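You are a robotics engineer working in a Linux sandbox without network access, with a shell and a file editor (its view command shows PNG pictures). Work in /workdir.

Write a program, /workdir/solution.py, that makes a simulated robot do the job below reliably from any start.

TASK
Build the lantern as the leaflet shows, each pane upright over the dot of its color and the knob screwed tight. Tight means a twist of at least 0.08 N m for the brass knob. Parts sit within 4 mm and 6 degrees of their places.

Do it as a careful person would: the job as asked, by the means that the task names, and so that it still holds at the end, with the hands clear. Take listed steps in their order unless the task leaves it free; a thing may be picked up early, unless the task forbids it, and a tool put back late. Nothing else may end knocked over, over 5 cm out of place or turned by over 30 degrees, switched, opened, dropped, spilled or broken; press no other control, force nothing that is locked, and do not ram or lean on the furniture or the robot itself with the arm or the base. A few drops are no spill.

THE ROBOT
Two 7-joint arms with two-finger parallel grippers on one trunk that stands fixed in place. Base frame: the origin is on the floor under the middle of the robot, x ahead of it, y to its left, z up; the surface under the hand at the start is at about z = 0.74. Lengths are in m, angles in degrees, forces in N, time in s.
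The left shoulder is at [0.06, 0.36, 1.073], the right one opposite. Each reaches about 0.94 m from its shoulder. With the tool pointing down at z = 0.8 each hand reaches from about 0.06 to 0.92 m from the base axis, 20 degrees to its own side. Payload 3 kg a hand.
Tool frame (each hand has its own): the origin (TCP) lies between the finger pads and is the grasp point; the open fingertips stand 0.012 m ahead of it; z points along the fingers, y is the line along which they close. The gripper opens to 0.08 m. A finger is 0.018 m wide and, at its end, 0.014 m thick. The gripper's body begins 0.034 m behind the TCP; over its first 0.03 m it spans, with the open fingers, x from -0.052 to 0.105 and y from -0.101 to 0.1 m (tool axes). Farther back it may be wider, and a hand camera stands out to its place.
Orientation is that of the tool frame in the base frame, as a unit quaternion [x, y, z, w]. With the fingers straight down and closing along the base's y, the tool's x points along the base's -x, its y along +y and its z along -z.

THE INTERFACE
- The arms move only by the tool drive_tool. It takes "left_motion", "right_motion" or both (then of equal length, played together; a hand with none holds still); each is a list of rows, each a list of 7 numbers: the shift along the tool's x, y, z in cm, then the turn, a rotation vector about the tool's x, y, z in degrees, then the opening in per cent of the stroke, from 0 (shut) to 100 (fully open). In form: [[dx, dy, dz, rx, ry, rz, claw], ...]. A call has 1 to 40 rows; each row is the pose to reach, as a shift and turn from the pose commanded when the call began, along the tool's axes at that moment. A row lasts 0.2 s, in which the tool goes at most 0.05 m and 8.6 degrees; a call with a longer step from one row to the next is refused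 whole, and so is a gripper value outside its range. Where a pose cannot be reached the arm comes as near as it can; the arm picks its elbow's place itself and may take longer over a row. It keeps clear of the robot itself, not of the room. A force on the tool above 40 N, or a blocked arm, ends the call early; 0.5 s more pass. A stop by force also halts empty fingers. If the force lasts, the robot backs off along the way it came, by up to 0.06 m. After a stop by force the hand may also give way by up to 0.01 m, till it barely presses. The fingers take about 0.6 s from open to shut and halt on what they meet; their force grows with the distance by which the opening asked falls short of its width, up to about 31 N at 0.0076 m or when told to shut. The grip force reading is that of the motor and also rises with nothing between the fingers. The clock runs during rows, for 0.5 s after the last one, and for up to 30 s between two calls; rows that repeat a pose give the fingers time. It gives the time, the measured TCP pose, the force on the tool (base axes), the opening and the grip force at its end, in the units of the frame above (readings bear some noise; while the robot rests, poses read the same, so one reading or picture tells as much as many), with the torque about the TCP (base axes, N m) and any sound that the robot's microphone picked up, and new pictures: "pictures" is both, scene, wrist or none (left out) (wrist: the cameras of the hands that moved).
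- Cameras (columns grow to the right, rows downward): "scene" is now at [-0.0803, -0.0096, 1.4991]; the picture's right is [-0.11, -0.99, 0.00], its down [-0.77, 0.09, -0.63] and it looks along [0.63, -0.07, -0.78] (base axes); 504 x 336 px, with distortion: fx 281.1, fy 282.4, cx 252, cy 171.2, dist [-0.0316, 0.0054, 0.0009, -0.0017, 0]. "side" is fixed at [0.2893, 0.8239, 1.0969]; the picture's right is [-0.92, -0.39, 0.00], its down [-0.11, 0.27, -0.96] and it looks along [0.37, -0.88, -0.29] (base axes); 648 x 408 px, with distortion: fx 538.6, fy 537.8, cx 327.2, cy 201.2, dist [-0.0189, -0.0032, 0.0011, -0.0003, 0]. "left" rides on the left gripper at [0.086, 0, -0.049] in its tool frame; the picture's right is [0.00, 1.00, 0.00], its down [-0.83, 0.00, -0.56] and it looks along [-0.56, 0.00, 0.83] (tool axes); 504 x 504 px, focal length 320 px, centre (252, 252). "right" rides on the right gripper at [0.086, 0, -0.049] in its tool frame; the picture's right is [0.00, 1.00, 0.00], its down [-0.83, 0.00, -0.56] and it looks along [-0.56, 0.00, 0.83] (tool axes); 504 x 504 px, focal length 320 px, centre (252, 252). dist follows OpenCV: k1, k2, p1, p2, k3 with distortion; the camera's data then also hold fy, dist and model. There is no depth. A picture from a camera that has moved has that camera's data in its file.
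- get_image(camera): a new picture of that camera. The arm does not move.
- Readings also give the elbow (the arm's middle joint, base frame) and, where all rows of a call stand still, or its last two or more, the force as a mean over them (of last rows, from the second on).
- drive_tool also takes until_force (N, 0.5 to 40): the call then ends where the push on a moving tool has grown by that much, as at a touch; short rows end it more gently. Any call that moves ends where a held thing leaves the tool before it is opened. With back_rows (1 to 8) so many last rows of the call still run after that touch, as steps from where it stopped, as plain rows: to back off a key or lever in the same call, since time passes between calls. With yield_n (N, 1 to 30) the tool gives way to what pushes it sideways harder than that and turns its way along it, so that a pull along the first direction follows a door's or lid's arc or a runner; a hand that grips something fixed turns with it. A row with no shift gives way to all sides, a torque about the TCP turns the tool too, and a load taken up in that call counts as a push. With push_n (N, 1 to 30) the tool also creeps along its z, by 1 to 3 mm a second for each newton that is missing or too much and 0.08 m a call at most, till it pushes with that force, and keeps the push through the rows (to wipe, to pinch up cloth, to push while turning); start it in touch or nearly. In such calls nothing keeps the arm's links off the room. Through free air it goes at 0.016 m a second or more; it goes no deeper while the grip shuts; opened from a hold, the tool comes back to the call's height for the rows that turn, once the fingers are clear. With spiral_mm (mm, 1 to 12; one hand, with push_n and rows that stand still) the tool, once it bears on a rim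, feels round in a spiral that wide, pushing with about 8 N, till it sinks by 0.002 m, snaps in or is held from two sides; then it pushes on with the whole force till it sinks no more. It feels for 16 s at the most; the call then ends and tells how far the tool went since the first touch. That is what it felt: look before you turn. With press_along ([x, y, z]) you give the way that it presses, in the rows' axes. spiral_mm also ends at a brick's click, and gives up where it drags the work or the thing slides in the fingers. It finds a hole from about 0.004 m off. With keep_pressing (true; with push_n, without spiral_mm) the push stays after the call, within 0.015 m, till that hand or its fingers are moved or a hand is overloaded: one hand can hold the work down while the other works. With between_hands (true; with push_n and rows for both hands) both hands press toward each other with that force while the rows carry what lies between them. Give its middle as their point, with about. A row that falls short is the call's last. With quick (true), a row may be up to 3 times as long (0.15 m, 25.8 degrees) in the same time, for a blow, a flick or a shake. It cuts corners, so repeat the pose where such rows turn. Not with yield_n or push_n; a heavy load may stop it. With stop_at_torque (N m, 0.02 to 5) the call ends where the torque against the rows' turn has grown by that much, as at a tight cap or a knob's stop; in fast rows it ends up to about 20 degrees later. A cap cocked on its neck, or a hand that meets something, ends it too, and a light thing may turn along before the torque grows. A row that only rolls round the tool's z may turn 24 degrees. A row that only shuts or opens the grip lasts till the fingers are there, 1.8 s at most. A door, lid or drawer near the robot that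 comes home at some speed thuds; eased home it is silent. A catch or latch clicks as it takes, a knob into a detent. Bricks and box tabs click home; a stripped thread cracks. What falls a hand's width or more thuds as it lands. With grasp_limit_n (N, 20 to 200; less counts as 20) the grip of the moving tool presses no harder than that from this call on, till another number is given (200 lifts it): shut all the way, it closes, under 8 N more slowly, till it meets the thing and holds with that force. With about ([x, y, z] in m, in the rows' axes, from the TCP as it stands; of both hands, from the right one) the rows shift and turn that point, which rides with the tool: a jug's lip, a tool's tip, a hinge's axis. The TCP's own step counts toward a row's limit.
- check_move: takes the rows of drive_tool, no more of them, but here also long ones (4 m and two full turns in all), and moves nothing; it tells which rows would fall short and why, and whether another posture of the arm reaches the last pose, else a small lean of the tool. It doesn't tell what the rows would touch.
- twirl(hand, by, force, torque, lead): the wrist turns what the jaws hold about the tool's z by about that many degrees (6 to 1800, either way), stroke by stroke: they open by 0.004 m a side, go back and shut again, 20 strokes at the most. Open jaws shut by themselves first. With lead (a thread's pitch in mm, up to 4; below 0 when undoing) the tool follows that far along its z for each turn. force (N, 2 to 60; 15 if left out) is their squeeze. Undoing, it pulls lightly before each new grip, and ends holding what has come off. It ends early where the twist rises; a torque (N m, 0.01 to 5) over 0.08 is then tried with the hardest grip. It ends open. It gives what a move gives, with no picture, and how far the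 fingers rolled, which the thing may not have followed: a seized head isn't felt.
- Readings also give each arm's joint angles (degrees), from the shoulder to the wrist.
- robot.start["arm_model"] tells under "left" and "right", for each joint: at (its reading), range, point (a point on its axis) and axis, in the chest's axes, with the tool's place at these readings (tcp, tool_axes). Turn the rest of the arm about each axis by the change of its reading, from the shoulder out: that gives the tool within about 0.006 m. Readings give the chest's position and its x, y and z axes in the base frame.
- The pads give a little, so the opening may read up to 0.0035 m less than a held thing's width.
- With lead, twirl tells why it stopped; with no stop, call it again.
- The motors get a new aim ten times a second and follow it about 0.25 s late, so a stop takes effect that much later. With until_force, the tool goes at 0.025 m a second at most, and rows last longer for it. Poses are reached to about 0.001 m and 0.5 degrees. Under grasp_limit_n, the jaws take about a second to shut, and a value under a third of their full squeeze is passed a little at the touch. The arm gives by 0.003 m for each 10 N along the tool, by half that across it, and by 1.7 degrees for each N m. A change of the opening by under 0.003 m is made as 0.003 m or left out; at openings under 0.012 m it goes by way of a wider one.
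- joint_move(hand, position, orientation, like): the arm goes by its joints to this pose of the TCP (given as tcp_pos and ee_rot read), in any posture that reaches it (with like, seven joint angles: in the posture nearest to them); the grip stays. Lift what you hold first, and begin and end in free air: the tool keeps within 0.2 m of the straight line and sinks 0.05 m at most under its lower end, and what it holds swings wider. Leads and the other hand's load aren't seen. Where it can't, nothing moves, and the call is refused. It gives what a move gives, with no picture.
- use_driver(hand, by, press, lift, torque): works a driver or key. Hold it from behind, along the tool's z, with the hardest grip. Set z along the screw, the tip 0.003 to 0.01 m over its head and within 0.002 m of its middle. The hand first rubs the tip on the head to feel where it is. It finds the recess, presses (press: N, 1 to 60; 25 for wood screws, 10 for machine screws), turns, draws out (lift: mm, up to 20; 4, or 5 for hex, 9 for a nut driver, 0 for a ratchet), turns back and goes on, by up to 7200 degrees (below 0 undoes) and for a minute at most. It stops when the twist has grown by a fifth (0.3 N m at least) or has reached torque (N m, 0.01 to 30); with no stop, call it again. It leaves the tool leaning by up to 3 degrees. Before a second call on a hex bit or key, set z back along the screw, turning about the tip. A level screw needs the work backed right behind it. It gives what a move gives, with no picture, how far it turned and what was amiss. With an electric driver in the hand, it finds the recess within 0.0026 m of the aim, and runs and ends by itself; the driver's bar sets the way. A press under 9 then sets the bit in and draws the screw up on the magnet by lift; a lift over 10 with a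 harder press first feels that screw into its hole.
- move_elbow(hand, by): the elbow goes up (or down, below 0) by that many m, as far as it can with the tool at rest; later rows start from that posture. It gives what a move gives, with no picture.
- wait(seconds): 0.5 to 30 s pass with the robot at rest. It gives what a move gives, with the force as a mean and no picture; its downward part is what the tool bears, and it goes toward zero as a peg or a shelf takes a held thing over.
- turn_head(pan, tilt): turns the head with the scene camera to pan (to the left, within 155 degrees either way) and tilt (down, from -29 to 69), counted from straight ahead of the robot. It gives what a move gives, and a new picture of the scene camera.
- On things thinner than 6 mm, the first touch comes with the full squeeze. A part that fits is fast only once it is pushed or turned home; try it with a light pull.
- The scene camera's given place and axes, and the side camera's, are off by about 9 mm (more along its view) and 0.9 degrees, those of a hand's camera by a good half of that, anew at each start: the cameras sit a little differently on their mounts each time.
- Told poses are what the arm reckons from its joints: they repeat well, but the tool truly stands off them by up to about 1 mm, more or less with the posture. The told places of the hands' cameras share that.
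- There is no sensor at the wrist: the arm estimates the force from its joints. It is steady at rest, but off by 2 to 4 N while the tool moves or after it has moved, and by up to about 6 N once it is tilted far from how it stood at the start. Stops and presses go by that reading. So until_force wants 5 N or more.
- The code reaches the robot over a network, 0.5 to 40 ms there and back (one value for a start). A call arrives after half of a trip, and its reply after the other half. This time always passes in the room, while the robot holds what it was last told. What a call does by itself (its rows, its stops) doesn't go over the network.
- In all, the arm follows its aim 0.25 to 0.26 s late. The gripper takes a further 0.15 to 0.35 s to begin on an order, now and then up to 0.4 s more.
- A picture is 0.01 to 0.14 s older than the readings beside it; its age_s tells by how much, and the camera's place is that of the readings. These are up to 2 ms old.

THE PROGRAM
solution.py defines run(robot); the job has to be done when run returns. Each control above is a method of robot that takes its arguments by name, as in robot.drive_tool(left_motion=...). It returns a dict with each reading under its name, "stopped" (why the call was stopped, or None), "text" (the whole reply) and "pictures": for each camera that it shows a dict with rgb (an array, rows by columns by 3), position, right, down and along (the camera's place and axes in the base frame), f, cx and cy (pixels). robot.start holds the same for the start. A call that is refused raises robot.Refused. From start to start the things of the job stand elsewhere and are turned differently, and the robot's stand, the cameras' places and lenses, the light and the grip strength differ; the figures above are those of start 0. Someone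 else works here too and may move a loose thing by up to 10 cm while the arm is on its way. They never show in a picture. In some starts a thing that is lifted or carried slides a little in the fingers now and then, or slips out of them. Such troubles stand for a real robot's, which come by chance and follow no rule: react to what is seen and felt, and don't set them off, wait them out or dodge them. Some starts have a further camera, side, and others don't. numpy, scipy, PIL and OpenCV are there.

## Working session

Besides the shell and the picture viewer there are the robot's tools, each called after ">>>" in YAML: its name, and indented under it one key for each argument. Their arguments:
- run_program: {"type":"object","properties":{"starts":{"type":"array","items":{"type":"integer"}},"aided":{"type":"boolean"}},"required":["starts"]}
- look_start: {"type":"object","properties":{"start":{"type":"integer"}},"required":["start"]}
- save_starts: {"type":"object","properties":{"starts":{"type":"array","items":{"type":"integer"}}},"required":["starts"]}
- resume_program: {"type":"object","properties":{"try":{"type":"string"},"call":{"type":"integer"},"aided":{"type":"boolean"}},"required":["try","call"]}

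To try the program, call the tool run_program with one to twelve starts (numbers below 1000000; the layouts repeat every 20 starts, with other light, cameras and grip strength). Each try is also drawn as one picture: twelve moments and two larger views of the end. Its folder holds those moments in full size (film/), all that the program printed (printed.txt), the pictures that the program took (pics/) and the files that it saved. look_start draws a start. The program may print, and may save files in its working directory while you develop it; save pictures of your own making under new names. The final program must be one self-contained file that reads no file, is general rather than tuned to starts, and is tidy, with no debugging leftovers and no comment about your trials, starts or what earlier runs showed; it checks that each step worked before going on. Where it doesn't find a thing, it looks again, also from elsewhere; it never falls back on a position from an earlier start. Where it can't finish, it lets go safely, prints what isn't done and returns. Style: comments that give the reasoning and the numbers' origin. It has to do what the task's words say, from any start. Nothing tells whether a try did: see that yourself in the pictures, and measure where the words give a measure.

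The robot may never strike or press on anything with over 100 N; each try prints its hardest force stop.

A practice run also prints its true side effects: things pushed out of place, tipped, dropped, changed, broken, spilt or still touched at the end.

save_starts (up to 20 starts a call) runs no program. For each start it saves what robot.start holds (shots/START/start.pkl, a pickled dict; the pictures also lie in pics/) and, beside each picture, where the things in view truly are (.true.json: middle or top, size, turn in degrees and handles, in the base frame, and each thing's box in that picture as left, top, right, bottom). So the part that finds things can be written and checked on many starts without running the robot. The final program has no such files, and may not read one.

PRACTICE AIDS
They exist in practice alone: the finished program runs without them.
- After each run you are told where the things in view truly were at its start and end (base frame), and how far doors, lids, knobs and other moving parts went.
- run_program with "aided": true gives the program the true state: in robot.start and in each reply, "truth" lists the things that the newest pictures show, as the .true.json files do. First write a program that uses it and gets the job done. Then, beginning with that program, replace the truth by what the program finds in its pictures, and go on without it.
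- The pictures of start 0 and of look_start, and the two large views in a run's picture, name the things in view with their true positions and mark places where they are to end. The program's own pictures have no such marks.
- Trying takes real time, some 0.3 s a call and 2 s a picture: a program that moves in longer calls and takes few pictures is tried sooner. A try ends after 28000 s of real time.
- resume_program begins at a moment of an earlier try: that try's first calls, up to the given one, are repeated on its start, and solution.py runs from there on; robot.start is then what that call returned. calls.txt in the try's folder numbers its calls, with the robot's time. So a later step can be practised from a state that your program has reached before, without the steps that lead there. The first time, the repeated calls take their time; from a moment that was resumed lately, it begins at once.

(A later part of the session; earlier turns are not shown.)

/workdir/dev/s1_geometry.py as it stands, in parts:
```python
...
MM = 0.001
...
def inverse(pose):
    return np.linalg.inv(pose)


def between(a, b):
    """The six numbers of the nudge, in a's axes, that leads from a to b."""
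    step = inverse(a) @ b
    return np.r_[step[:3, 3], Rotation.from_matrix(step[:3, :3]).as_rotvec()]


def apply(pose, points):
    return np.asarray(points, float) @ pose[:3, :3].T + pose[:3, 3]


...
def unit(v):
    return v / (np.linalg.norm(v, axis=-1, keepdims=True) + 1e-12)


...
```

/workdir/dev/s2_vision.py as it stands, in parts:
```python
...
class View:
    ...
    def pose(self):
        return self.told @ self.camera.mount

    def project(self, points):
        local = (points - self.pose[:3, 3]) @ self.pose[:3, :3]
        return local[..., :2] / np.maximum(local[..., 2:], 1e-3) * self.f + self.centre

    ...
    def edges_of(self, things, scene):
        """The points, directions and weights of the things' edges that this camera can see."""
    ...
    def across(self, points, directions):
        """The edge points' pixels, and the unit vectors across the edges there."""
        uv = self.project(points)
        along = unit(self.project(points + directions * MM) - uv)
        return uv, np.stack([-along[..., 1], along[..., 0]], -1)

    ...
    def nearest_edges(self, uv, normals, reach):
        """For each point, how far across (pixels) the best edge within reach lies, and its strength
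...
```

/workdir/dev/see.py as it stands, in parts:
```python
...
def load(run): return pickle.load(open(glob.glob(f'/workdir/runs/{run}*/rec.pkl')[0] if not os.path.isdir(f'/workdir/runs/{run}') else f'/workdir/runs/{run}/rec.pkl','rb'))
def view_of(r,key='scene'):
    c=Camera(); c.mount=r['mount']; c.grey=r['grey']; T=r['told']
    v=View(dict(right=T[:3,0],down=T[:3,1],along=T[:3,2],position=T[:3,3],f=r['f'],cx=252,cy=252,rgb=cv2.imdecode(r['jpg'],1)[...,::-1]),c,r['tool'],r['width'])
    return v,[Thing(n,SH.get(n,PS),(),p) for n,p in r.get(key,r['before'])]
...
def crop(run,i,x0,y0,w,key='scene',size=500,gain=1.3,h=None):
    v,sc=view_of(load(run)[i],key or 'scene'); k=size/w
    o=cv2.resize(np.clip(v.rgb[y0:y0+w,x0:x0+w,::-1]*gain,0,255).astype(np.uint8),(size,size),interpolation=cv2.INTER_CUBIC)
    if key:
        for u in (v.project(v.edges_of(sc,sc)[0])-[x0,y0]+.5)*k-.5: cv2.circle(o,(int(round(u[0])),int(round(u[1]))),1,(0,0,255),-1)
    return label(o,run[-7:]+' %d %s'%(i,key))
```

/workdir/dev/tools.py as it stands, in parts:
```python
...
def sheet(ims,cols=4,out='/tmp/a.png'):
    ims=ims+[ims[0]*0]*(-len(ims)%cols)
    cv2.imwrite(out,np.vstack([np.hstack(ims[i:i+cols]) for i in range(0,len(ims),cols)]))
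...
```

```bash
cd /workdir/dev; cat s4_job.py
```

```text
# ----------------------------------------------------------------------------------------------
# The job
# ----------------------------------------------------------------------------------------------

# Heights of the parts' undersides over the table in the finished lantern (mm).
CUP_Z, LIGHT_Z, POST_Z, FRAME_Z, ROOF_Z, KNOB_Z = 18.5, 21.0, 8.0, 125.0, 135.0, 187.5
QUARTERS, HALVES, ALL_ROUND = range(0, 360, 90), (0, 180), range(0, 360, 15)
FOUND = 0.25        # the least quality at which a thing counts as seen


class Trouble(Exception):
    """A step that cannot be finished."""


class Part(Thing):
    """A thing to set in. The fingers close on `width`, from `opening`, at a height of `grip` and
    `aside` of its middle. It may be turned by any of `turns`, and it can first touch `entry` over
    its seat. All in mm. A hand that leans by one of `pitches` reaches farther."""

    def __init__(self, name, shape, colours, width, opening, grip, turns, entry, aside=0.0, pitches=(0,), pose=None):
        super().__init__(name, shape, colours, pose)
        self.width, self.opening, self.entry = width * MM, opening * MM, entry * MM
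        self.grips = [upright(yaw=yaw) @ hand_pose(0, side * MM, grip * MM, pitch=pitch)
                      for pitch in pitches for yaw in turns for side in {aside, -aside}]
        self.seat = None


def top_of(thing):
    return apply(thing.pose, thing.shape.corners)[:, 2].max()


def points_of(things):
    return np.vstack([apply(t.pose, np.vstack([t.shape.edges[::2, :3], t.shape.skin[:, :3], t.shape.corners])) for t in things])


def best_order(scores):
    """For each row the column that it gets, when no column is used twice."""
    return max(itertools.permutations(range(len(scores))), key=lambda order: sum(row[k] for row, k in zip(scores, order)))


class Job:
    def __init__(self, robot):
        self.robot = robot
        self.arms = self.left, self.right = Arm(robot, "left"), Arm(robot, "right")
        self.base = Thing("base", base_shape(), ["dark wood"])
        self.leaflet = Thing("leaflet", leaflet_shape(), ["paper"])
        self.cup = Part("cup", cup_shape(), ["brass"], 46, 62, 20, ALL_ROUND, BASE_TOP - CUP_Z)
        self.light = Part("tea light", light_shape(), ["white"], 38, 54, 32, ALL_ROUND, CUP_Z + 20 - LIGHT_Z)
        self.frame = Part("top frame", frame_shape(), ["dark wood"], 31, 47, 14, QUARTERS, POST_Z + POST_TOP - FRAME_Z, aside=48.5)
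        self.roof = Part("roof", roof_shape(), ["copper"], 30, 46, 47, QUARTERS, 8)
        self.knob = Part("knob", knob_shape(), ["brass"], 26, 42, 22, ALL_ROUND, 9.5)
        # Posts and panes stand in blocks, 5 mm over the table.
        self.posts = [Part("post", post_shape(), ["light wood"], 18, 34, 113, QUARTERS, BASE_TOP - POST_Z,
                           pitches=(0, 12, 24, -12), pose=upright(x * MM, 0, TABLE + 5 * MM)) for x in (-75, -25, 25, 75)]
        self.panes = [Part("pane", pane_shape(), PANE_COLOURS, 3, 18, 92, HALVES, POST_Z + POST_TOP - BASE_TOP,
                           pitches=(0, -12), pose=upright(0, y * MM, TABLE + 5 * MM)) for y in (-60, -20, 20, 60)]
        # A group is what moves as one body when it is pushed about; its first thing is on the table.
        self.lantern = [self.base]
        self.post_group = [Thing("post block", block_shape(100, 30, 20), ["light wood"]), *self.posts]
        self.pane_group = [Thing("pane block", block_shape(55, 80, 18), ["light wood"]), *self.panes]
        self.groups = [self.lantern, self.post_group, self.pane_group,
                       [self.frame], [self.roof], [self.cup], [self.light], [self.knob]]
        self.scene = []         # the things whose places are known
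        self.active = None      # the arm that is out over the table

    # ---- Getting about

    def park(self, arm):
        self.travel(arm, hand_pose(0.42, 0.42 * arm.side, 1.12))
        self.active = None

    def travel(self, arm, target):
        """Up, across and down: 25 mm over all that stands on the table, and clear of the leaflet."""
        if self.active not in (arm, None):
            self.park(self.active)
        self.active = arm
        standing = [top_of(thing) for thing in self.scene if thing not in (arm.held, self.leaflet)]
        hang = max(12 * MM, arm.pose[2, 3] - apply(arm.held.pose, arm.held.shape.corners)[:, 2].min() if arm.held else 0)
        floor = max(standing + [TABLE + (5 + POST_TOP) * MM]) + hang + 25 * MM
        board = points_of([self.leaflet])
        for z in np.arange(floor, 1.1, 0.01) if floor < 1.1 else [floor]:
            start, end = (at_height(pose, max(pose[2, 3], z)) for pose in (arm.pose, target))
            if self.leaflet not in self.scene or all(clearance(pose, 0.08, board) > 15 * MM
                                                     for pose in arm.path(start, end, np.linspace(0, 1, 20))):
                break
        for pose in (start, end, target):
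            if np.abs(between(arm.pose, pose)).max() > 1 * MM and arm.move(pose):
                raise Trouble(f"the {arm.name} arm was stopped on its way")

    def look_from(self, arm, x, y, z, yaw=0.0):
        """A picture with the camera there, looking steeply down."""
        turned = hand_pose(x, y, z, yaw, pitch=-15)
        self.travel(arm, arm.within_reach(turned @ nudge(*-CAMERA[:3, 3])))
        return arm.look()

    def look_at(self, arm, point, distance, yaw, pitch=0.0):
        turned = hand_pose(*point, yaw, pitch)
        self.travel(arm, arm.within_reach(turned @ nudge(*-apply(CAMERA, [0, 0, distance]))))
        return arm.look()

    # ---- Finding things

    def group_of(self, thing):
        return next(group for group in self.groups if thing in group)

    def search_for(self, group, views, height=0.0):
        """Try to find the group in these views."""
        is_round = group[0] in (self.cup, self.light, self.knob)
        period = 90 if len(group) == 1 else 180
        if locate(group, views, self.scene, [0] if is_round else range(-period // 2, period // 2, 10), height) < FOUND:
            return False
        self.scene += [thing for thing in group if thing not in self.scene]
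        return True

    def survey(self):
        """Look the table over, calibrate each hand's camera on the base, then find all things."""
        views = []
        for arm in self.arms:
            arm.move(at_height(arm.pose, 1.12))
            views.append(self.look_from(arm, 0.38, 0.31 * arm.side, 1.2))
            self.park(arm)
        for arm in reversed(self.arms):
            views.append(self.look_from(arm, 0.46, 0.06 * arm.side, 1.2))
            if not self.search_for(self.lantern, views[-1:], 10 * MM):
                raise Trouble("the base was not found")
            if self.leaflet not in self.scene:
                locate_leaflet(self.leaflet, views[-1:], self.scene, self.base.at[0])
                self.scene.append(self.leaflet)
            top = self.base.at + BASE_TOP * MM * UP
            close = [self.look_at(arm, top + [0, aside, 0], 0.26, yaw * arm.side, pitch)
                     for aside, yaw, pitch in ((0.07, 0, -15), (-0.07, 0, -15), (0, 50, 0), (0, -80, 0))]
            if calibrate(self.base, close, []) > 3 * MM:
                raise Trouble(f"the {arm.name} camera could not be calibrated")
        locate_leaflet(self.leaflet, views, self.scene, self.base.at[0])
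        for group in self.groups[1:]:
            if not self.search_for(group, views):
                raise Trouble(f"the {group[0].name} was not found")
        dots = np.c_[SIDES * DOT, np.full(4, BASE_TOP)] * MM
        scores = [sum(view.likeness([colour], view.project(apply(self.base.pose, dots))) for view in close) for colour in PANE_COLOURS]
        self.dots = dict(zip(PANE_COLOURS, best_order(scores)))
        scores = [[colour_share([pane], views, self.scene, [colour]) for colour in PANE_COLOURS] for pane in self.panes]
        for pane, k in zip(self.panes, best_order(scores)):
            pane.colours, pane.name = [PANE_COLOURS[k]], PANE_COLOURS[k] + " pane"

    def track(self, group, views):
        """Bring a group's pose up to date from close views. Says whether it is still there."""
        move_together(group, nudge(z=TABLE - group[0].at[2]))
        turns = group[0] not in (self.cup, self.light, self.knob)
        search(group, views, self.scene, grid(x=(6 * MM, 1.5 * MM), y=(6 * MM, 1.5 * MM), rz=(2 * DEG * turns, DEG)), 1.5, level_at(group[0]))
        quality = fit(group, views, self.scene, [3 * MM, 3 * MM, 1 * MM, 0, 0, 3 * DEG * turns], about=level_at(group[0]))
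        return quality * colour_share(group, views, self.scene) > FOUND

    def find_again(self, arm, group):
        """Somebody has moved the group, by 0.1 m at most. Look from above, from more and more sides."""
        x, y, _ = group[0].at
        views = []
        for dx, dy in ((-0.12, 0), (-0.1, 0.12), (-0.1, -0.12), (-0.25, 0)):
            views.append(self.look_from(arm, max(x + dx, 0.28), y + dy, 1.15))
            if self.search_for(group, views):
                return
        raise Trouble(f"the {group[0].name} was not found again")

    def turn_post(self, post, views):
        """Turn the post's model till its grooves lie where the views show them."""
        stood, scores = post.pose, []
        for yaw in QUARTERS:
            post.pose, score = stood @ upright(yaw=yaw), 0.0
            for view in views:
                points, directions, weights = view.edges_of([post], self.scene)
                offset, strength = view.nearest_edges(*view.across(points, directions), 1.5)
                score += weights @ (strength * (np.abs(offset) < 1.2) - 0.4)
            scores.append(score)
        post.pose = stood @ upright(yaw=QUARTERS[np.argmax(scores)])
        return np.argmax(scores)

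    # ---- Planning

    def plan(self, part, seats):
        """The arm, grip and seat that leave the most room (m, up to 15 mm) both where the part is
        taken and where it is set in. Gives that room first."""
        others = [thing for thing in self.scene if thing is not part]
        around_part, around_seat = points_of(others), points_of([t for t in others if t in self.posts or t not in self.lantern])
        carried = max(top_of(t) for t in others if t is not self.leaflet) + 25 * MM

        def room(arm, pose, grip, points):
            # The arm must reach there at carrying height too, and keep 15 degrees off its last joint's end.
            reach, roll = min(arm.spare_reach(pose), arm.spare_reach(at_height(pose, carried + grip[2, 3]))), abs(arm.roll(pose))
            least = min(reach, (149 - roll) * MM, 15 * MM)
            if least > 0:
                least = min(least, clearance(pose, part.opening, points))
            # Where the room is the same, an upright hand near its shoulder with a straight wrist is best.
            return least - 15 * MM * abs(grip[2, 0]) + 0.02 * min(reach, 0.1) - 0.01 * MM * roll

        best = (-np.inf,)
        for arm, grip in itertools.product(self.arms, part.grips):
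            taking = room(arm, part.pose @ grip, grip, around_part)
            for seat in seats if taking > best[0] else []:
                both = min(taking, room(arm, self.base.pose @ seat @ grip, grip, around_seat))
                if both > best[0]:
                    best = both, arm, grip, seat
        return best

    # ---- Taking a part

    def take(self, arm, part, grip):
        """Says whether the part is now in the hand."""
        group = self.group_of(part)
        arm.set_fingers(part.opening)
        self.travel(arm, raised(part.pose @ grip, 0.09))
        clear = top_of(part) - (part.pose @ grip)[2, 3] + (12 + 6) * MM
        for lift in (clear + 0.02, clear):
            views = [arm.look()]
            if not self.track(group, views):
                self.find_again(arm, group)
                return False
            if len(group) > 1:
                fit([part], views, self.scene, [0.5 * MM, 0.5 * MM, 0, DEG, DEG, 2 * DEG])
            if part in self.posts and self.turn_post(part, views):
                return False
            arm.move(raised(part.pose @ grip, lift))
        touched = arm.feel(part.pose @ grip, 4 * MM)
        if not touched:
            arm.set_fingers(0)
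        if touched or abs(arm.width - part.width) > 2.5 * MM:
            arm.set_fingers(part.opening)
            arm.move(raised(arm.pose, 0.06))
            return False
        arm.held, arm.hold = part, inverse(arm.pose) @ part.pose
        group.remove(part)
        return True

    # ---- Setting it in

    def check_hold(self, arm, view):
        """Measure how the part lies between the fingers; it can only slide in their plane."""
        part = arm.held
        turns = part not in (self.cup, self.light, self.knob)
        quality = fit([part], [view], self.scene, [2 * MM, 1 * MM, 1 * MM, 0.5 * DEG, 1.5 * DEG, DEG * turns], (4, 3, 2, 1.5), arm.pose)
        arm.hold = inverse(arm.pose) @ part.pose
        return quality

    def goal_of(self, part, seat, view=None):
        """Where the part belongs. Posts lean a little in their sockets, so what rests on them goes
        by their tops, each measured by itself."""
        goal = self.base.pose @ seat
        if part in self.panes:
            guides = sorted(self.posts, key=lambda post: np.linalg.norm(post.at - goal[:3, 3]))[:2]
        else:
            guides = {self.light: [self.cup], self.frame: self.posts, self.roof: [self.frame], self.knob: [self.roof]}.get(part, [])
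        if not guides or not view:
            return goal
        ideal, real = [], []
        for guide in guides:
            leans = guide in self.posts
            fit([guide], [view], self.scene, [0.5 * MM, 0.5 * MM, 0, DEG * leans, DEG * leans, DEG * (guide is not self.cup)])
            top = guide.shape.corners[:, 2].max() * UP
            ideal.append(complex(*apply(self.base.pose @ guide.seat, top)[:2]))
            real.append(complex(*apply(guide.pose, top)[:2]))
        turn = np.angle(np.vdot(ideal - np.mean(ideal), real - np.mean(real)) + 1e-12)
        old, new = np.mean(ideal), np.mean(real)
        return upright(new.real, new.imag, yaw=turn / DEG) @ nudge(-old.real, -old.imag) @ goal

    def line_up(self, arm, seat):
        """Bring the held part to 3 mm over its way in. Part and lantern are measured in the same
        picture, so the errors of arm and camera cancel."""
        part = arm.held
        # How far it may be off, in its own axes: a pane has only 0.6 mm to either side.
        play = np.array([2.0, 0.25, 2.0, 1.5, 2.0, 0.4] if part in self.panes else [0.6, 0.6, 2.0, 0.6, 0.6, 1.0]) * np.repeat([MM, DEG], 3)
        nearby = grid(x=(2 * MM, MM), y=(2 * MM, MM), rx=(NOTCH[3], NOTCH[3]), ry=(NOTCH[3], NOTCH[3]))
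        self.travel(arm, raised(self.goal_of(part, seat), part.entry + 0.035) @ inverse(arm.hold))
        for gap in [15 * MM] + [3 * MM] * 5:
            view = arm.look()
            self.check_hold(arm, view)
            if not self.track(self.lantern, [view]):
                raise Trouble("the lantern is not where it was")
            goal = self.goal_of(part, seat, view)
            over = raised(goal, part.entry + gap)

            def miss(tool):
                return np.linalg.norm(between(over, tool @ arm.hold) / play)

            best = min(arm.notched(over @ inverse(arm.hold), nearby), key=miss)
            if miss(arm.pose) < max(1.2, miss(best) + 0.4):
                break
            arm.move(best)
        return goal

    def put(self, arm, seat):
        part = arm.held
        for attempt in range(3):
            goal = self.line_up(arm, seat)
            above = part.at[2] - goal[2, 3]
            if part is self.cup:
                arm.feel(raised(arm.pose, part.entry - 1 * MM - above), 1 * MM)
                break
            if not arm.feel(raised(arm.pose, -11 * MM), 1 * MM):
                arm.feel(raised(goal, -10 * MM) @ inverse(arm.hold))
            short = part.at[2] - goal[2, 3]
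            if short < part.entry - 4 * MM:
                break
            arm.move(raised(arm.pose, 0.02))
        else:
            raise Trouble(f"the {part.name} does not go in")
        if part is self.knob:
            self.screw(arm)
        arm.held = None
        arm.set_fingers(part.opening)
        if part is self.cup:
            part.pose = goal
        part.seat = seat
        self.lantern.append(part)
        arm.move(raised(arm.pose, 0.06))
        view = arm.look()
        self.track(self.lantern, [view])
        fit([part], [view], self.scene, [2 * MM, 2 * MM, 2 * MM, DEG, DEG, DEG], (4, 3, 2, 1.5))

    def screw(self, arm):
        reply = arm.note(self.robot.twirl(hand=arm.name, by=1800, torque=0.12, lead=1.0))
        print(reply["text"])

    def install(self, choose):
        for attempt in range(5):
            part, seats = choose()
            room, arm, grip, seat = self.plan(part, seats)
            if room < -2 * MM:
                raise Trouble(f"no hand can bring the {part.name} to its place")
            if self.take(arm, part, grip):
                return self.put(arm, seat)
        raise Trouble(f"the {part.name} could not be picked up")

    def next_post(self):
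        """The socket that is hardest to serve comes first, while all posts are still to be had."""
        seats = [upright(z=POST_Z * MM, yaw=yaw) @ nudge(-SOCKET * MM, -SOCKET * MM) for yaw in QUARTERS]
        taken = [post.seat[:2, 3] for post in self.posts if post in self.lantern]
        free = [seat for seat in seats if all(np.linalg.norm(seat[:2, 3] - place) > 0.02 for place in taken)]
        loose = [post for post in self.posts if post not in self.lantern]
        offers = [max(((self.plan(post, [seat])[0], post, seat) for post in loose), key=lambda offer: offer[0]) for seat in free]
        _, post, seat = min(offers, key=lambda offer: offer[0])
        return post, [seat]

    def build(self):
        def centred(z, turns):
            return [upright(z=z * MM, yaw=yaw) for yaw in turns]

        self.survey()
        self.install(lambda: (self.cup, centred(CUP_Z, ALL_ROUND)))
        self.install(lambda: (self.light, centred(LIGHT_Z, ALL_ROUND)))
        block = self.post_group[0]
        views = [self.look_at(self.left, [*block.at[:2], TABLE + 0.11], 0.2, yaw, -10) for yaw in (-30, 30)]
        self.track(self.post_group, views)
        for post in self.posts:
            fit([post], views, self.scene, [0.5 * MM, 0.5 * MM, 0, DEG, DEG, 2 * DEG])
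            self.turn_post(post, views)
        for _ in self.posts:
            self.install(self.next_post)
        for pane in self.panes:
            side = upright(z=BASE_TOP * MM, yaw=90 * self.dots[pane.colours[0]]) @ upright(SOCKET * MM, yaw=90)
            self.install(lambda: (pane, [side @ upright(yaw=yaw) for yaw in HALVES]))
        self.install(lambda: (self.frame, centred(FRAME_Z, QUARTERS)))
        self.install(lambda: (self.roof, centred(ROOF_Z, QUARTERS)))
        self.install(lambda: (self.knob, centred(KNOB_Z, ALL_ROUND)))
        self.park(self.active)


def run(robot):
    job = Job(robot)
    try:
        job.build()
    except Trouble as trouble:
        print("Not finished:", trouble)
```

```bash
cd /workdir; tail -40 solution.py; sed -n 75,90p runs/011_start0/calls.txt | cut -c1-200; cat runs/011_start0/log.txt | head -70
```

```text
        target = self.notched(target)[0]
        probe = self.path(self.pose, target, [0, 0.1])
        step = between(*probe) * 10
        count = int(max(np.linalg.norm(step[:3]) / 0.028, np.linalg.norm(step[3:]) / DEG / 5.2)) + 2
        shares = np.arange(1, count + 1) / count
        return self.drive(self.path(self.pose, target, shares ** 2 * (3 - 2 * shares)))

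    def feel(self, target, step=2 * MM, force=7.0):
        """A slow move that ends at a touch; says whether it did. The force reading is up to 4 N off."""
        target = self.notched(target)[0]
        count = int(np.linalg.norm(target[:3, 3] - self.pose[:3, 3]) / step) + 1
        return bool(self.drive(self.path(self.pose, target, np.arange(1, count + 1) / count), until_force=force))

    def set_fingers(self, opening):
        self.claw = float(np.clip(opening / 0.08 * 100, 0, 100))
        self.drive([self.pose] * 3)

    def look(self):
        """A picture, once the arm has settled."""
        self.note(self.robot.wait(seconds=0.5))
        view = View(self.robot.get_image(camera=self.name)["pictures"][self.name], self.camera, self.pose, self.width)
        if self.camera.grey is None:
            view.learn_grey()
        return view

def run(robot):
    np.set_printoptions(suppress=True,precision=1,linewidth=200)
    arm=Arm(robot,'right'); arm.claw=0.0; C=C0=arm.pose; out=[]
    def go(T):
        nonlocal C
        r=robot.drive_tool(right_motion=[[*(between(C,T)*np.repeat([100,1/DEG],3)).tolist(),0]]*4); C=T; arm.note(r); return r
    for i,j in ((0,0),(1,0),(-1,0),(0,1),(0,-1),(1,1),(-1,-1),(1,-1),(-1,1)):
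        r=go(nudge(i*MM,j*MM,-1*MM)@C0); F0=np.array(r['right_contact_force']); l=''
        for z in range(2,11):
            r=go(nudge(i*MM,j*MM,-z*MM)@C0); F=np.array(r['right_contact_force'])-F0
            l+=' %d:%.1f/%.1f'%(z,(arm.pose-C0)[2,3]*1000,F[2])
            if F[2]>4.5 and z>3: break
        out.append('%d %d %s %s F %s'%(i,j,(arm.pose-C0)[:2,3]*1000,l,F))
        go(nudge(i*MM,j*MM,0)@C0)
    print('\n'.join(out)); arm.look()
75 111.5 s wait
76 111.5 s get_image
77 112.7 s drive_tool
78 113.7 s wait
79 113.7 s get_image
80 114.8 s drive_tool
81 115.8 s wait
82 115.8 s get_image
83 117.6 s drive_tool
84 119.8 s drive_tool
85 121.1 s drive_tool
86 122.1 s wait
87 122.1 s get_image
88 124.2 s drive_tool
89 125.5 s drive_tool
90 127.4 s drive_tool
  21.6 #2   locate base 0.87 [0.651 0.019 0.736] 29
  21.6 #2     fit leaflet 1 0.92 [0.3 1.0 0.0][0.00 0.00 -0.17]
  44.0 #6 calibrate 0.8 [0.6 -5.6 -5.6][-0.04 -0.07 -0.08]
  55.1 #7   locate base 0.90 [0.641 0.016 0.734] 29
  76.8 #11 calibrate 0.7 [2.9 2.0 -4.0][-0.43 -0.17 0.19]
  76.8 #11     fit leaflet 1 0.87 [0.5 1.1 0.0][0.00 0.00 -0.17]
  76.8 #11   locate post block 0.63 [0.627 0.303 0.740] 72
  76.8 #11   locate pane block 0.65 [0.607 -0.181 0.740] 62
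  76.8 #11   locate top frame 0.94 [0.442 0.208 0.740] 10
  76.8 #11   locate roof 0.78 [0.522 -0.434 0.740] -12
  76.8 #11   locate cup 0.52 [0.412 -0.095 0.740] 0
  76.8 #11   locate tea light 0.79 [0.493 0.026 0.740] 0
  76.8 #11   locate knob 0.55 [0.455 -0.339 0.740] 0
  76.8 #11 TAKE cup right roll -7 [0.412 -0.095 0.740]
  91.2 #11   left MOVE  err [-1.6 2.5 1.5][0.11 0.01 0.21] F [-2.4, -0.3, -1.6] w 0.0801 
  98.1 #12     fit cup 1 0.89 [0.4 -0.2 1.4][0.00 0.00 0.00]
  98.1 #12    track cup True colour 0.71 [-1.1 -0.2 1.4][0.00 0.00 0.00]
 100.3 #13     fit cup 1 0.85 [-0.2 -1.7 1.4][0.00 0.00 0.00]
 100.3 #13    track cup True colour 0.61 [-0.2 -0.2 -0.0][0.00 0.00 0.00]
 102.8 #13   right feel  err [0.5 -0.4 0.1][-0.00 -0.00 -0.09] F [-0.5, -1.2, 0.9] w 0.062 
 104.4 #13   fingers 0 0.0464 31.1
 104.4 #13  took True [-0.6 0.7 0.5][0.09 0.07 0.11]
 111.5 #14     fit cup 1 0.65 [0.7 -1.3 0.3][-0.50 -0.14 -0.00]
 111.5 #14    hold 0.654054054054054 [0.7 -1.3 0.3][-0.50 -0.14 -0.00] w 0.0464
 111.5 #14     fit base 1 0.87 [0.0 -0.5 0.5][0.00 0.00 0.03]
 111.5 #14    track base True colour 0.88 [-1.3 0.2 0.5][0.00 0.00 0.03]
 111.5 #14    goal off nominal [0.0 -0.0 0.0][0.00 0.00 0.00] part off goal [1.5 -0.8 40.8][-0.13 -0.43 -0.11]
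 113.7 #15     fit cup 1 0.90 [0.5 0.7 -0.5][0.75 -0.18 -0.00]
 113.7 #15    hold 0.9027027027027027 [0.5 0.7 -0.5][0.75 -0.18 -0.00] w 0.0464
 113.7 #15     fit base 1 0.84 [0.0 -0.3 0.7][0.00 0.00 -0.04]
 113.7 #15    track base True colour 0.90 [0.0 -0.3 0.2][0.00 0.00 -0.04]
 113.7 #15    goal off nominal [-0.0 -0.0 0.0][0.00 0.00 -0.00] part off goal [1.1 0.4 20.4][0.27 -0.17 -0.17]
 115.8 #16     fit cup 1 0.91 [-0.1 0.1 0.3][-0.07 0.06 0.00]
 115.8 #16    hold 0.9081081081081082 [-0.1 0.1 0.3][-0.07 0.06 0.00] w 0.0464
 115.8 #16     fit base 1 0.73 [0.2 -0.4 0.4][0.00 0.00 -0.00]
 115.8 #16    track base True colour 0.81 [0.9 0.9 -0.3][0.00 0.00 -0.00]
 115.8 #16    goal off nominal [0.0 0.0 0.0][0.00 0.00 -0.00] part off goal [-0.3 -0.3 9.3][-0.21 -0.14 -0.17]
 117.6 #16   right feel  err [0.4 -0.1 -1.7][0.07 -0.09 0.00] F [-1.5, -1.6, 5.3] w 0.0464 cup z 24.5
 122.1 #17     fit base 2 0.74 [-0.2 0.1 -0.2][0.00 0.00 0.07]
 122.1 #17    track base True colour 0.79 [-0.2 0.1 -0.6][0.00 0.00 0.07]
 122.1 #17     fit cup 1 0.62 [0.8 0.1 -0.2][0.12 0.12 0.00]
 122.1 #17  PUT cup [0.8 0.1 -0.2][0.12 0.12 0.00]
 122.1 #17 TAKE tea light right roll 3 [0.493 0.026 0.740]
 129.6 #18     fit tea light 1 0.86 [-0.5 -0.9 0.4][0.00 0.00 0.00]
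 129.6 #18    track tea light True colour 1.00 [-0.5 -0.9 0.4][0.00 0.00 0.00]
 131.8 #19     fit tea light 1 0.05 [-0.4 -0.0 0.1][0.00 0.00 0.00]
 131.8 #19    track tea light False colour 0.00 [-4.9 -4.5 -0.4][0.00 0.00 0.00]
 139.4 #20   locate tea light 0.92 [0.437 -0.014 0.740] 0
 139.4 #20  took False 
 139.4 #20 TAKE tea light left roll -0 [0.437 -0.014 0.740]
 152.7 #21     fit tea light 1 0.87 [0.1 1.0 0.3][0.00 0.00 0.00]
 152.7 #21    track tea light True colour 1.00 [0.1 1.0 0.2][0.00 0.00 0.00]
 154.9 #22     fit tea light 1 0.84 [0.1 0.6 0.5][0.00 0.00 0.00]
 154.9 #22    track tea light True colour 0.98 [0.1 0.6 0.2][0.00 0.00 0.00]
 158.2 #22   left feel  err [-0.2 -0.4 0.6][-0.26 0.10 0.08] F [-2.8, 0.6, -1.0] w 0.0539 
 159.9 #22   fingers 0 0.0372 30.8
 159.9 #22  took True [0.0 0.7 0.5][0.57 0.08 0.16]
 166.5 #23     fit tea light 1 0.67 [0.1 0.0 0.4][-0.67 0.09 -0.00]
 166.5 #23    hold 0.6712328767123288 [0.1 0.0 0.4][-0.67 0.09 -0.00] w 0.0372
 166.5 #23     fit base 2 0.75 [-0.5 0.4 0.7][0.00 0.00 -0.03]
 166.5 #23    track base True colour 0.74 [0.8 -0.3 0.9][0.00 0.00 -0.03]
 166.5 #23     fit cup 1 0.38 [-0.2 -0.1 0.0][-0.00 -0.00 0.00]
 166.5 #23    goal off nominal [0.6 -0.2 0.0][0.00 0.00 0.00] part off goal [-1.7 -0.6 52.4][-0.98 0.36 0.16]
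 168.6 #24     fit tea light 1 0.71 [0.1 0.2 -0.2][-0.10 0.06 -0.00]
 168.6 #24    hold 0.7101449275362319 [0.1 0.2 -0.2][-0.10 0.06 -0.00] w 0.0372
 168.6 #24     fit base 2 0.70 [0.2 0.2 0.6][0.00 0.00 -0.06]
 168.6 #24    track base True colour 0.73 [0.2 0.2 -0.2][0.00 0.00 -0.06]
 168.6 #24     fit cup 1 0.32 [-0.0 -0.1 -0.0][-0.00 0.00 0.00]
 168.6 #24    goal off nominal [0.6 -0.3 0.0][0.00 0.00 0.00] part off goal [-0.3 0.1 32.3][-0.29 -0.42 0.22]
 170.7 #25     fit tea light 1 0.71 [0.0 -0.0 0.1][0.01 0.02 0.00]
```

View /workdir/start0/pics/000_scene.png

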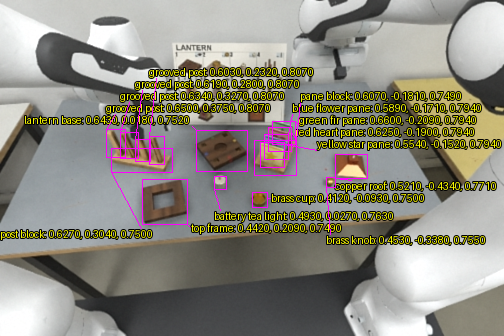

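>>> resume_program:
  try: "011_start0"
  call: 82

```text
start 0: the program ran to its end; ended at 200 s after 65 calls; force stops 0; side effects: lantern cup is still touched; picture: runs/012_start0/film.png
truly, at the start (base frame, m): lantern base middle [0.643, 0.018, 0.752], turned -62.0 degrees; brass cup middle [0.412, -0.093, 0.75], turned 155.0 degrees; battery tea light middle [0.493, 0.027, 0.763], turned -83.0 degrees; grooved post middle [0.65, 0.375, 0.807], turned -108.0 degrees; grooved post middle [0.634, 0.327, 0.807], turned 162.0 degrees; grooved post middle [0.619, 0.28, 0.807], turned -108.0 degrees; grooved post middle [0.603, 0.232, 0.807], turned 162.0 degrees; red heart pane middle [0.625, -0.19, 0.794], turned -118.0 degrees; yellow star pane middle [0.554, -0.152, 0.794], turned -118.0 degrees; green fir pane middle [0.66, -0.209, 0.794], turned -118.0 degrees; blue flower pane middle [0.589, -0.171, 0.794], turned -118.0 degrees; top frame middle [0.442, 0.209, 0.749], turned 10.0 degrees; copper roof middle [0.521, -0.434, 0.771], turned 78.0 degrees; brass knob middle [0.453, -0.338, 0.755], turned -110.0 degrees; post block middle [0.627, 0.304, 0.75], turned -108.0 degrees; pane block middle [0.607, -0.181, 0.749], turned -118.0 degrees
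truly, at the end (base frame, m): lantern base middle [0.643, 0.018, 0.752], turned -62.0 degrees; brass cup middle [0.643, 0.02, 0.777], turned 153.0 degrees; battery tea light middle [0.493, 0.027, 0.763], turned -83.0 degrees; grooved post middle [0.65, 0.375, 0.807], turned -108.0 degrees; grooved post middle [0.634, 0.327, 0.807], turned 162.0 degrees; grooved post middle [0.619, 0.28, 0.807], turned -108.0 degrees; grooved post middle [0.603, 0.232, 0.807], turned 162.0 degrees; red heart pane middle [0.625, -0.19, 0.794], turned -118.0 degrees; yellow star pane middle [0.554, -0.152, 0.794], turned -118.0 degrees; green fir pane middle [0.66, -0.209, 0.794], turned -118.0 degrees; blue flower pane middle [0.589, -0.171, 0.794], turned -118.0 degrees; top frame middle [0.442, 0.209, 0.749], turned 10.0 degrees; copper roof middle [0.521, -0.434, 0.771], turned 78.0 degrees; brass knob middle [0.453, -0.338, 0.755], turned -110.0 degrees; pane block middle [0.607, -0.181, 0.749], turned -118.0 degrees; leaflet middle [0.879, -0.038, 0.873], turned -96.0 degrees
0 0 [ 0.3 -0.2]  2:-2.7/-0.3 3:-3.2/-0.2 4:-3.4/2.9 5:-3.4/5.1 F [-1.6 -1.5  5.1]
1 0 [ 1.7 -0.5]  2:-2.6/0.8 3:-2.7/1.3 4:-2.8/4.2 5:-2.9/6.3 F [-1.  -0.6  6.3]
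-1 0 [ 0. -1.]  2:-2.1/0.4 3:-3.1/0.6 4:-3.5/3.0 5:-4.1/3.8 6:-4.6/5.8 F [-0.7 -3.   5.8]
0 1 [0.5 0.5]  2:-2.6/0.4 3:-2.9/0.4 4:-3.5/2.3 5:-3.5/3.6 6:-3.6/5.5 F [-1.1 -0.8  5.5]
0 -1 [-0.2 -1. ]  2:-2.4/0.9 3:-3.4/2.2 4:-3.7/4.0 5:-3.7/4.1 6:-4.5/5.7 F [-2.5  0.   5.7]
1 1 [1.2 0.3]  2:-2.0/1.0 3:-3.5/1.9 4:-3.5/2.5 5:-3.5/5.1 F [-1.   0.2  5.1]
-1 -1 [-0.6 -2. ]  2:-2.0/0.1 3:-3.4/0.2 4:-4.3/0.4 5:-5.6/0.3 6:-6.1/0.6 7:-7.4/0.6 8:-7.4/1.2 9:-7.5/3.8 10:-7.6/5.7 F [-1.7 -1.2  5.7]
1 -1 [ 1.5 -1.6]  2:-2.3/1.1 3:-3.5/2.1 4:-3.7/4.0 5:-3.8/4.9 F [-0.1  0.1  4.9]
-1 1 [-0.5  0.1]  2:-2.5/0.5 3:-3.1/0.4 4:-3.5/3.2 5:-3.5/4.1 6:-3.5/6.0 F [-1.2 -0.5  6. ]
```

```bash
cd /workdir; ls shots/0 shots/0/pics; head -c 900 shots/0/pics/*left.true.json; echo; cat dev/tools.py; ls runs/012_start0 runs/012_start0/pics
```

```text
shots/0:
pics
start.pkl

shots/0/pics:
000_left.json
000_left.png
000_left.true.json
000_right.json
000_right.png
000_right.true.json
000_scene.json
000_scene.png
000_scene.true.json
000_side.json
000_side.png
000_side.true.json
{"time_s": 0.0, "things": [{"name": "lantern base", "centre": [0.643, 0.018, 0.752], "size": [0.136, 0.136, 0.024], "yaw": -62.0, "tilt": 0, "foot_top_z": [0.74, 0.764], "box": [0, 177, 174, 326]}, {"name": "brass cup", "centre": [0.412, -0.093, 0.75], "size": [0.046, 0.046, 0.02], "yaw": 155.0, "tilt": 0, "foot_top_z": [0.74, 0.76]}, {"name": "battery tea light", "centre": [0.493, 0.027, 0.763], "size": [0.038, 0.038, 0.046], "yaw": -83.0, "tilt": 0, "foot_top_z": [0.74, 0.786], "box": [6, 86, 72, 141]}, {"name": "grooved post", "centre": [0.65, 0.375, 0.807], "size": [0.018, 0.018, 0.125], "yaw": -108.0, "tilt": 0, "foot_top_z": [0.745, 0.87], "box": [400, 259, 484, 359]}, {"name": "grooved post", "centre": [0.634, 0.327, 0.807],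 "size": [0.018, 0.018, 0.125], "yaw": 162.0, "tilt": 0, "foot_top_z": [0.745, 0.87], "box": [359, 247, 430, 346]}, {"name": "grooved post", "centre": [0.619, 
"""offline helpers on top of the program's own modules"""
import pickle, glob, sys, os, time
for f in sorted(glob.glob('/workdir/dev/s[0-9]_*.py')): exec(compile(open(f).read(),f,'exec'))
np.set_printoptions(suppress=True,precision=2,linewidth=170)
def overlay(view,things,scene=(),size=380,crop=True,pad=12,extra=None):
    im=view.rgb[...,::-1].astype(np.uint8); uv=view.project(view.edges_of(things,scene)[0])
    if extra is not None: uv=np.vstack([uv,extra])
    x0=y0=0; w=504
    if crop and len(uv):
        lo,hi=uv.min(0)-pad,uv.max(0)+pad; w=int(min(504,(hi-lo).max())); x0,y0=np.clip((lo+hi)/2-w/2,0,504-w).astype(int)
    s=size/w; o=cv2.resize(im[y0:y0+w,x0:x0+w],(size,size),interpolation=cv2.INTER_CUBIC)
    for u in (uv-[x0,y0]+.5)*s-.5:
        x,y=int(round(u[0])),int(round(u[1]))
        if 0<=x<size and 0<=y<size: o[y,x]=(0,255,0) if s<2.5 else o[y,x]; s>=2.5 and cv2.circle(o,(x,y),1,(0,255,0),-1)
    return o
def sheet(ims,cols=4,out='/tmp/a.png'):
    ims=ims+[ims[0]*0]*(-len(ims)%cols)
    cv2.imwrite(out,np.vstack([np.hstack(ims[i:i+cols]) for i in range(0,len(ims),cols)]))
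def label(im,t):
    cv2.putText(im,str(t),(3,14),0,0.5,(0,255,255),1); return im
def true_things(truth):
    S={'lantern base':base_shape,'top frame':frame_shape,'copper roof':roof_shape,'brass cup':cup_shape,'battery tea light':light_shape,'brass knob':knob_shape,'grooved post':post_shape,
       'post block':lambda:block_shape(100,30,20),'pane block':lambda:block_shape(55,80,18)}
    out=[];seen=set()
    for t in truth:
        k=(t['name'],tuple(t['centre']))
        if k in seen or t['name']=='leaflet': continue
        seen.add(k)
        sh=pane_shape() if t['name'].endswith(' pane') else S[t['name']]()
        out.append(Thing(t['name'],sh,(),upright(*t['centre'][:2],t['foot_top_z'][0],t['yaw'])))
    return out
runs/012_start0:
calls.txt
film
film.png
pics
printed.txt
solution.py

runs/012_start0/pics:
100_right.json
100_right.png
175_right.json
175_right.png
```

```bash
cd /workdir; python dev/see.py 011_start0 2 700 15:cup+base 16:cup+base 16:130,150,260 16:130,150,260:n
```

```text
(no output)
```

View /tmp/a.png

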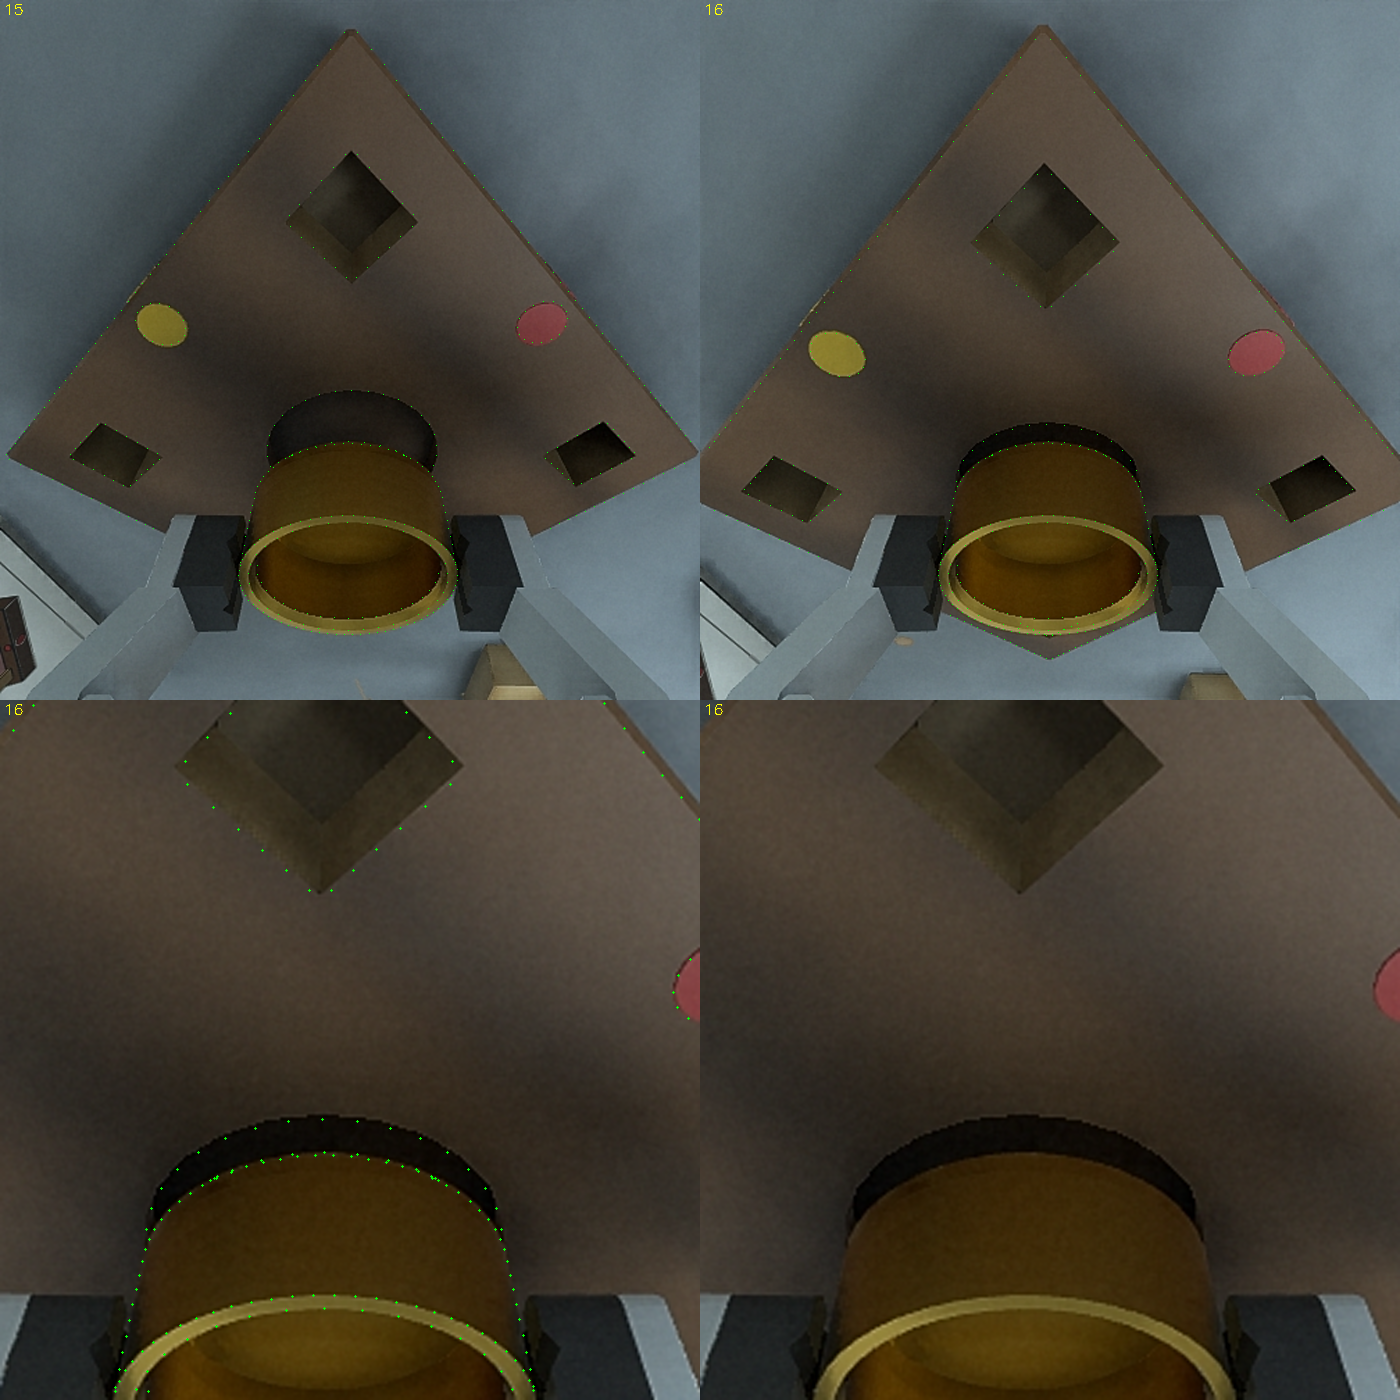

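```bash
cd /workdir; cat > /tmp/r.py <<'E'
__name__='x'; exec(open('/workdir/dev/see.py').read())
def resid(v,th,sc):
    e=th.shape.edges
    pts,dirs,w=v.edges_of([th],sc)
    uv,n=v.across(pts,dirs); off,st=v.nearest_edges(uv,n,2.5)
    loc=apply(inverse(th.pose),pts)/MM; r=np.hypot(loc[:,0],loc[:,1])
    outw=v.project(apply(th.pose,loc*MM*np.c_[1+1/r,1+1/r,np.ones(len(r))]))-uv
    g=(outw*n).sum(1)   # px per mm of radius
    key=np.where(np.abs(dirs@th.pose[:3,2])>.5,-1,np.round(loc[:,2],1))*1000+np.round(r)
    eye=apply(inverse(th.pose),v.pose[:3,3]); near=(loc[:,:2]@unit(eye[:2]))/r
    for k in np.unique(key):
        s=''
        for nm,m2 in (('near',near>.5),('side',abs(near)<=.5),('far',near<-.5)):
            m=(key==k)&m2&(st>.3)
            if m.sum()>1: s+=' %s n%d %.2fpx %.2fmm'%(nm,m.sum(),np.median(off[m]*np.sign(g[m])),np.median(off[m]/g[m]))
        print('   z%.1f r%.1f'%(k//1000,r[key==k].mean()),s)
for run,idx in (('011_start0',(13,16)),('011_start2',(13,16))):
    rec=load(run)
    for i in idx:
        v,sc=view_of(rec[i]); th=[t for t in sc if t.name=='cup'][0]
        print(run,i,rec[i]['held'],th.at*1000,between(v.fingers.pose,th.pose)[:3]*1000); resid(v,th,sc)
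E
python /tmp/r.py; cat > /tmp/m.py <<'E'
__name__='x'; exec(open('/workdir/dev/see.py').read())
ims=[crop('011_start0',16,180,270,150,None,700,2.0),crop('011_start0',16,180,270,150,'scene',700,2.0)]
sheet(ims,2)
E
python /tmp/m.py
```

```text
011_start0 13 None [410.92 -95.07 741.38] [ 0.37  0.67 58.22]
   z-1.0 r23.0  side n18 -0.62px -0.24mm
   z2.0 r22.9  near n24 0.19px 0.09mm side n6 -0.35px -0.15mm
   z18.0 r19.4  side n7 1.19px 0.51mm far n12 0.98px 0.59mm
   z20.0 r20.9  near n11 -0.14px -0.06mm side n12 -0.08px -0.03mm far n6 0.20px 0.11mm
   z20.0 r22.9  near n24 0.04px 0.02mm side n24 -0.06px -0.02mm far n24 0.14px 0.09mm
011_start0 16 cup [642.53  17.91 768.17] [-0.23 -0.51 19.33]
   z-1.0 r22.0  near n4 0.53px 0.20mm
   z-1.0 r23.0  near n2 0.59px 0.22mm side n18 -0.45px -0.13mm
   z0.0 r21.4  near n7 0.09px 0.04mm
   z2.0 r22.9  near n24 0.95px 0.37mm side n6 0.20px 0.07mm
   z18.0 r19.4  side n8 1.00px 0.35mm far n12 0.58px 0.34mm
   z20.0 r20.9  near n12 -0.33px -0.13mm side n12 -0.34px -0.10mm far n12 -0.04px -0.02mm
   z20.0 r22.9  near n24 0.04px 0.01mm side n24 0.01px 0.00mm far n24 0.00px 0.00mm
011_start2 13 None [292.89  56.75 740.97] [ 0.17  0.17 58.83]
   z-1.0 r23.0  side n18 -0.50px -0.22mm
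   z2.0 r22.9  near n24 0.02px 0.01mm side n6 -0.10px -0.04mm
   z18.0 r19.4  side n8 1.63px 0.72mm far n12 1.46px 0.91mm
   z20.0 r20.9  near n12 -0.25px -0.11mm side n12 0.02px 0.01mm far n12 1.00px 0.68mm
   z20.0 r22.9  near n24 0.14px 0.07mm side n24 0.52px 0.23mm far n24 1.04px 0.65mm
011_start2 16 cup [457.67  -7.61 768.3 ] [ 0.5   0.84 18.7 ]
   z-1.0 r22.0  near n4 0.29px 0.12mm
   z-1.0 r23.0  near n2 0.42px 0.17mm side n17 -0.54px -0.18mm
   z0.0 r21.4  near n6 -0.05px -0.02mm
   z2.0 r22.9  near n24 0.59px 0.24mm side n6 -0.19px -0.07mm
   z18.0 r19.4  side n8 0.57px 0.20mm far n12 0.37px 0.21mm
   z20.0 r20.9  near n12 -0.55px -0.22mm side n12 -0.74px -0.23mm far n12 -0.10px -0.07mm
   z20.0 r22.9  near n24 0.02px 0.01mm side n22 -0.11px -0.04mm far n24 0.01px 0.01mm
```

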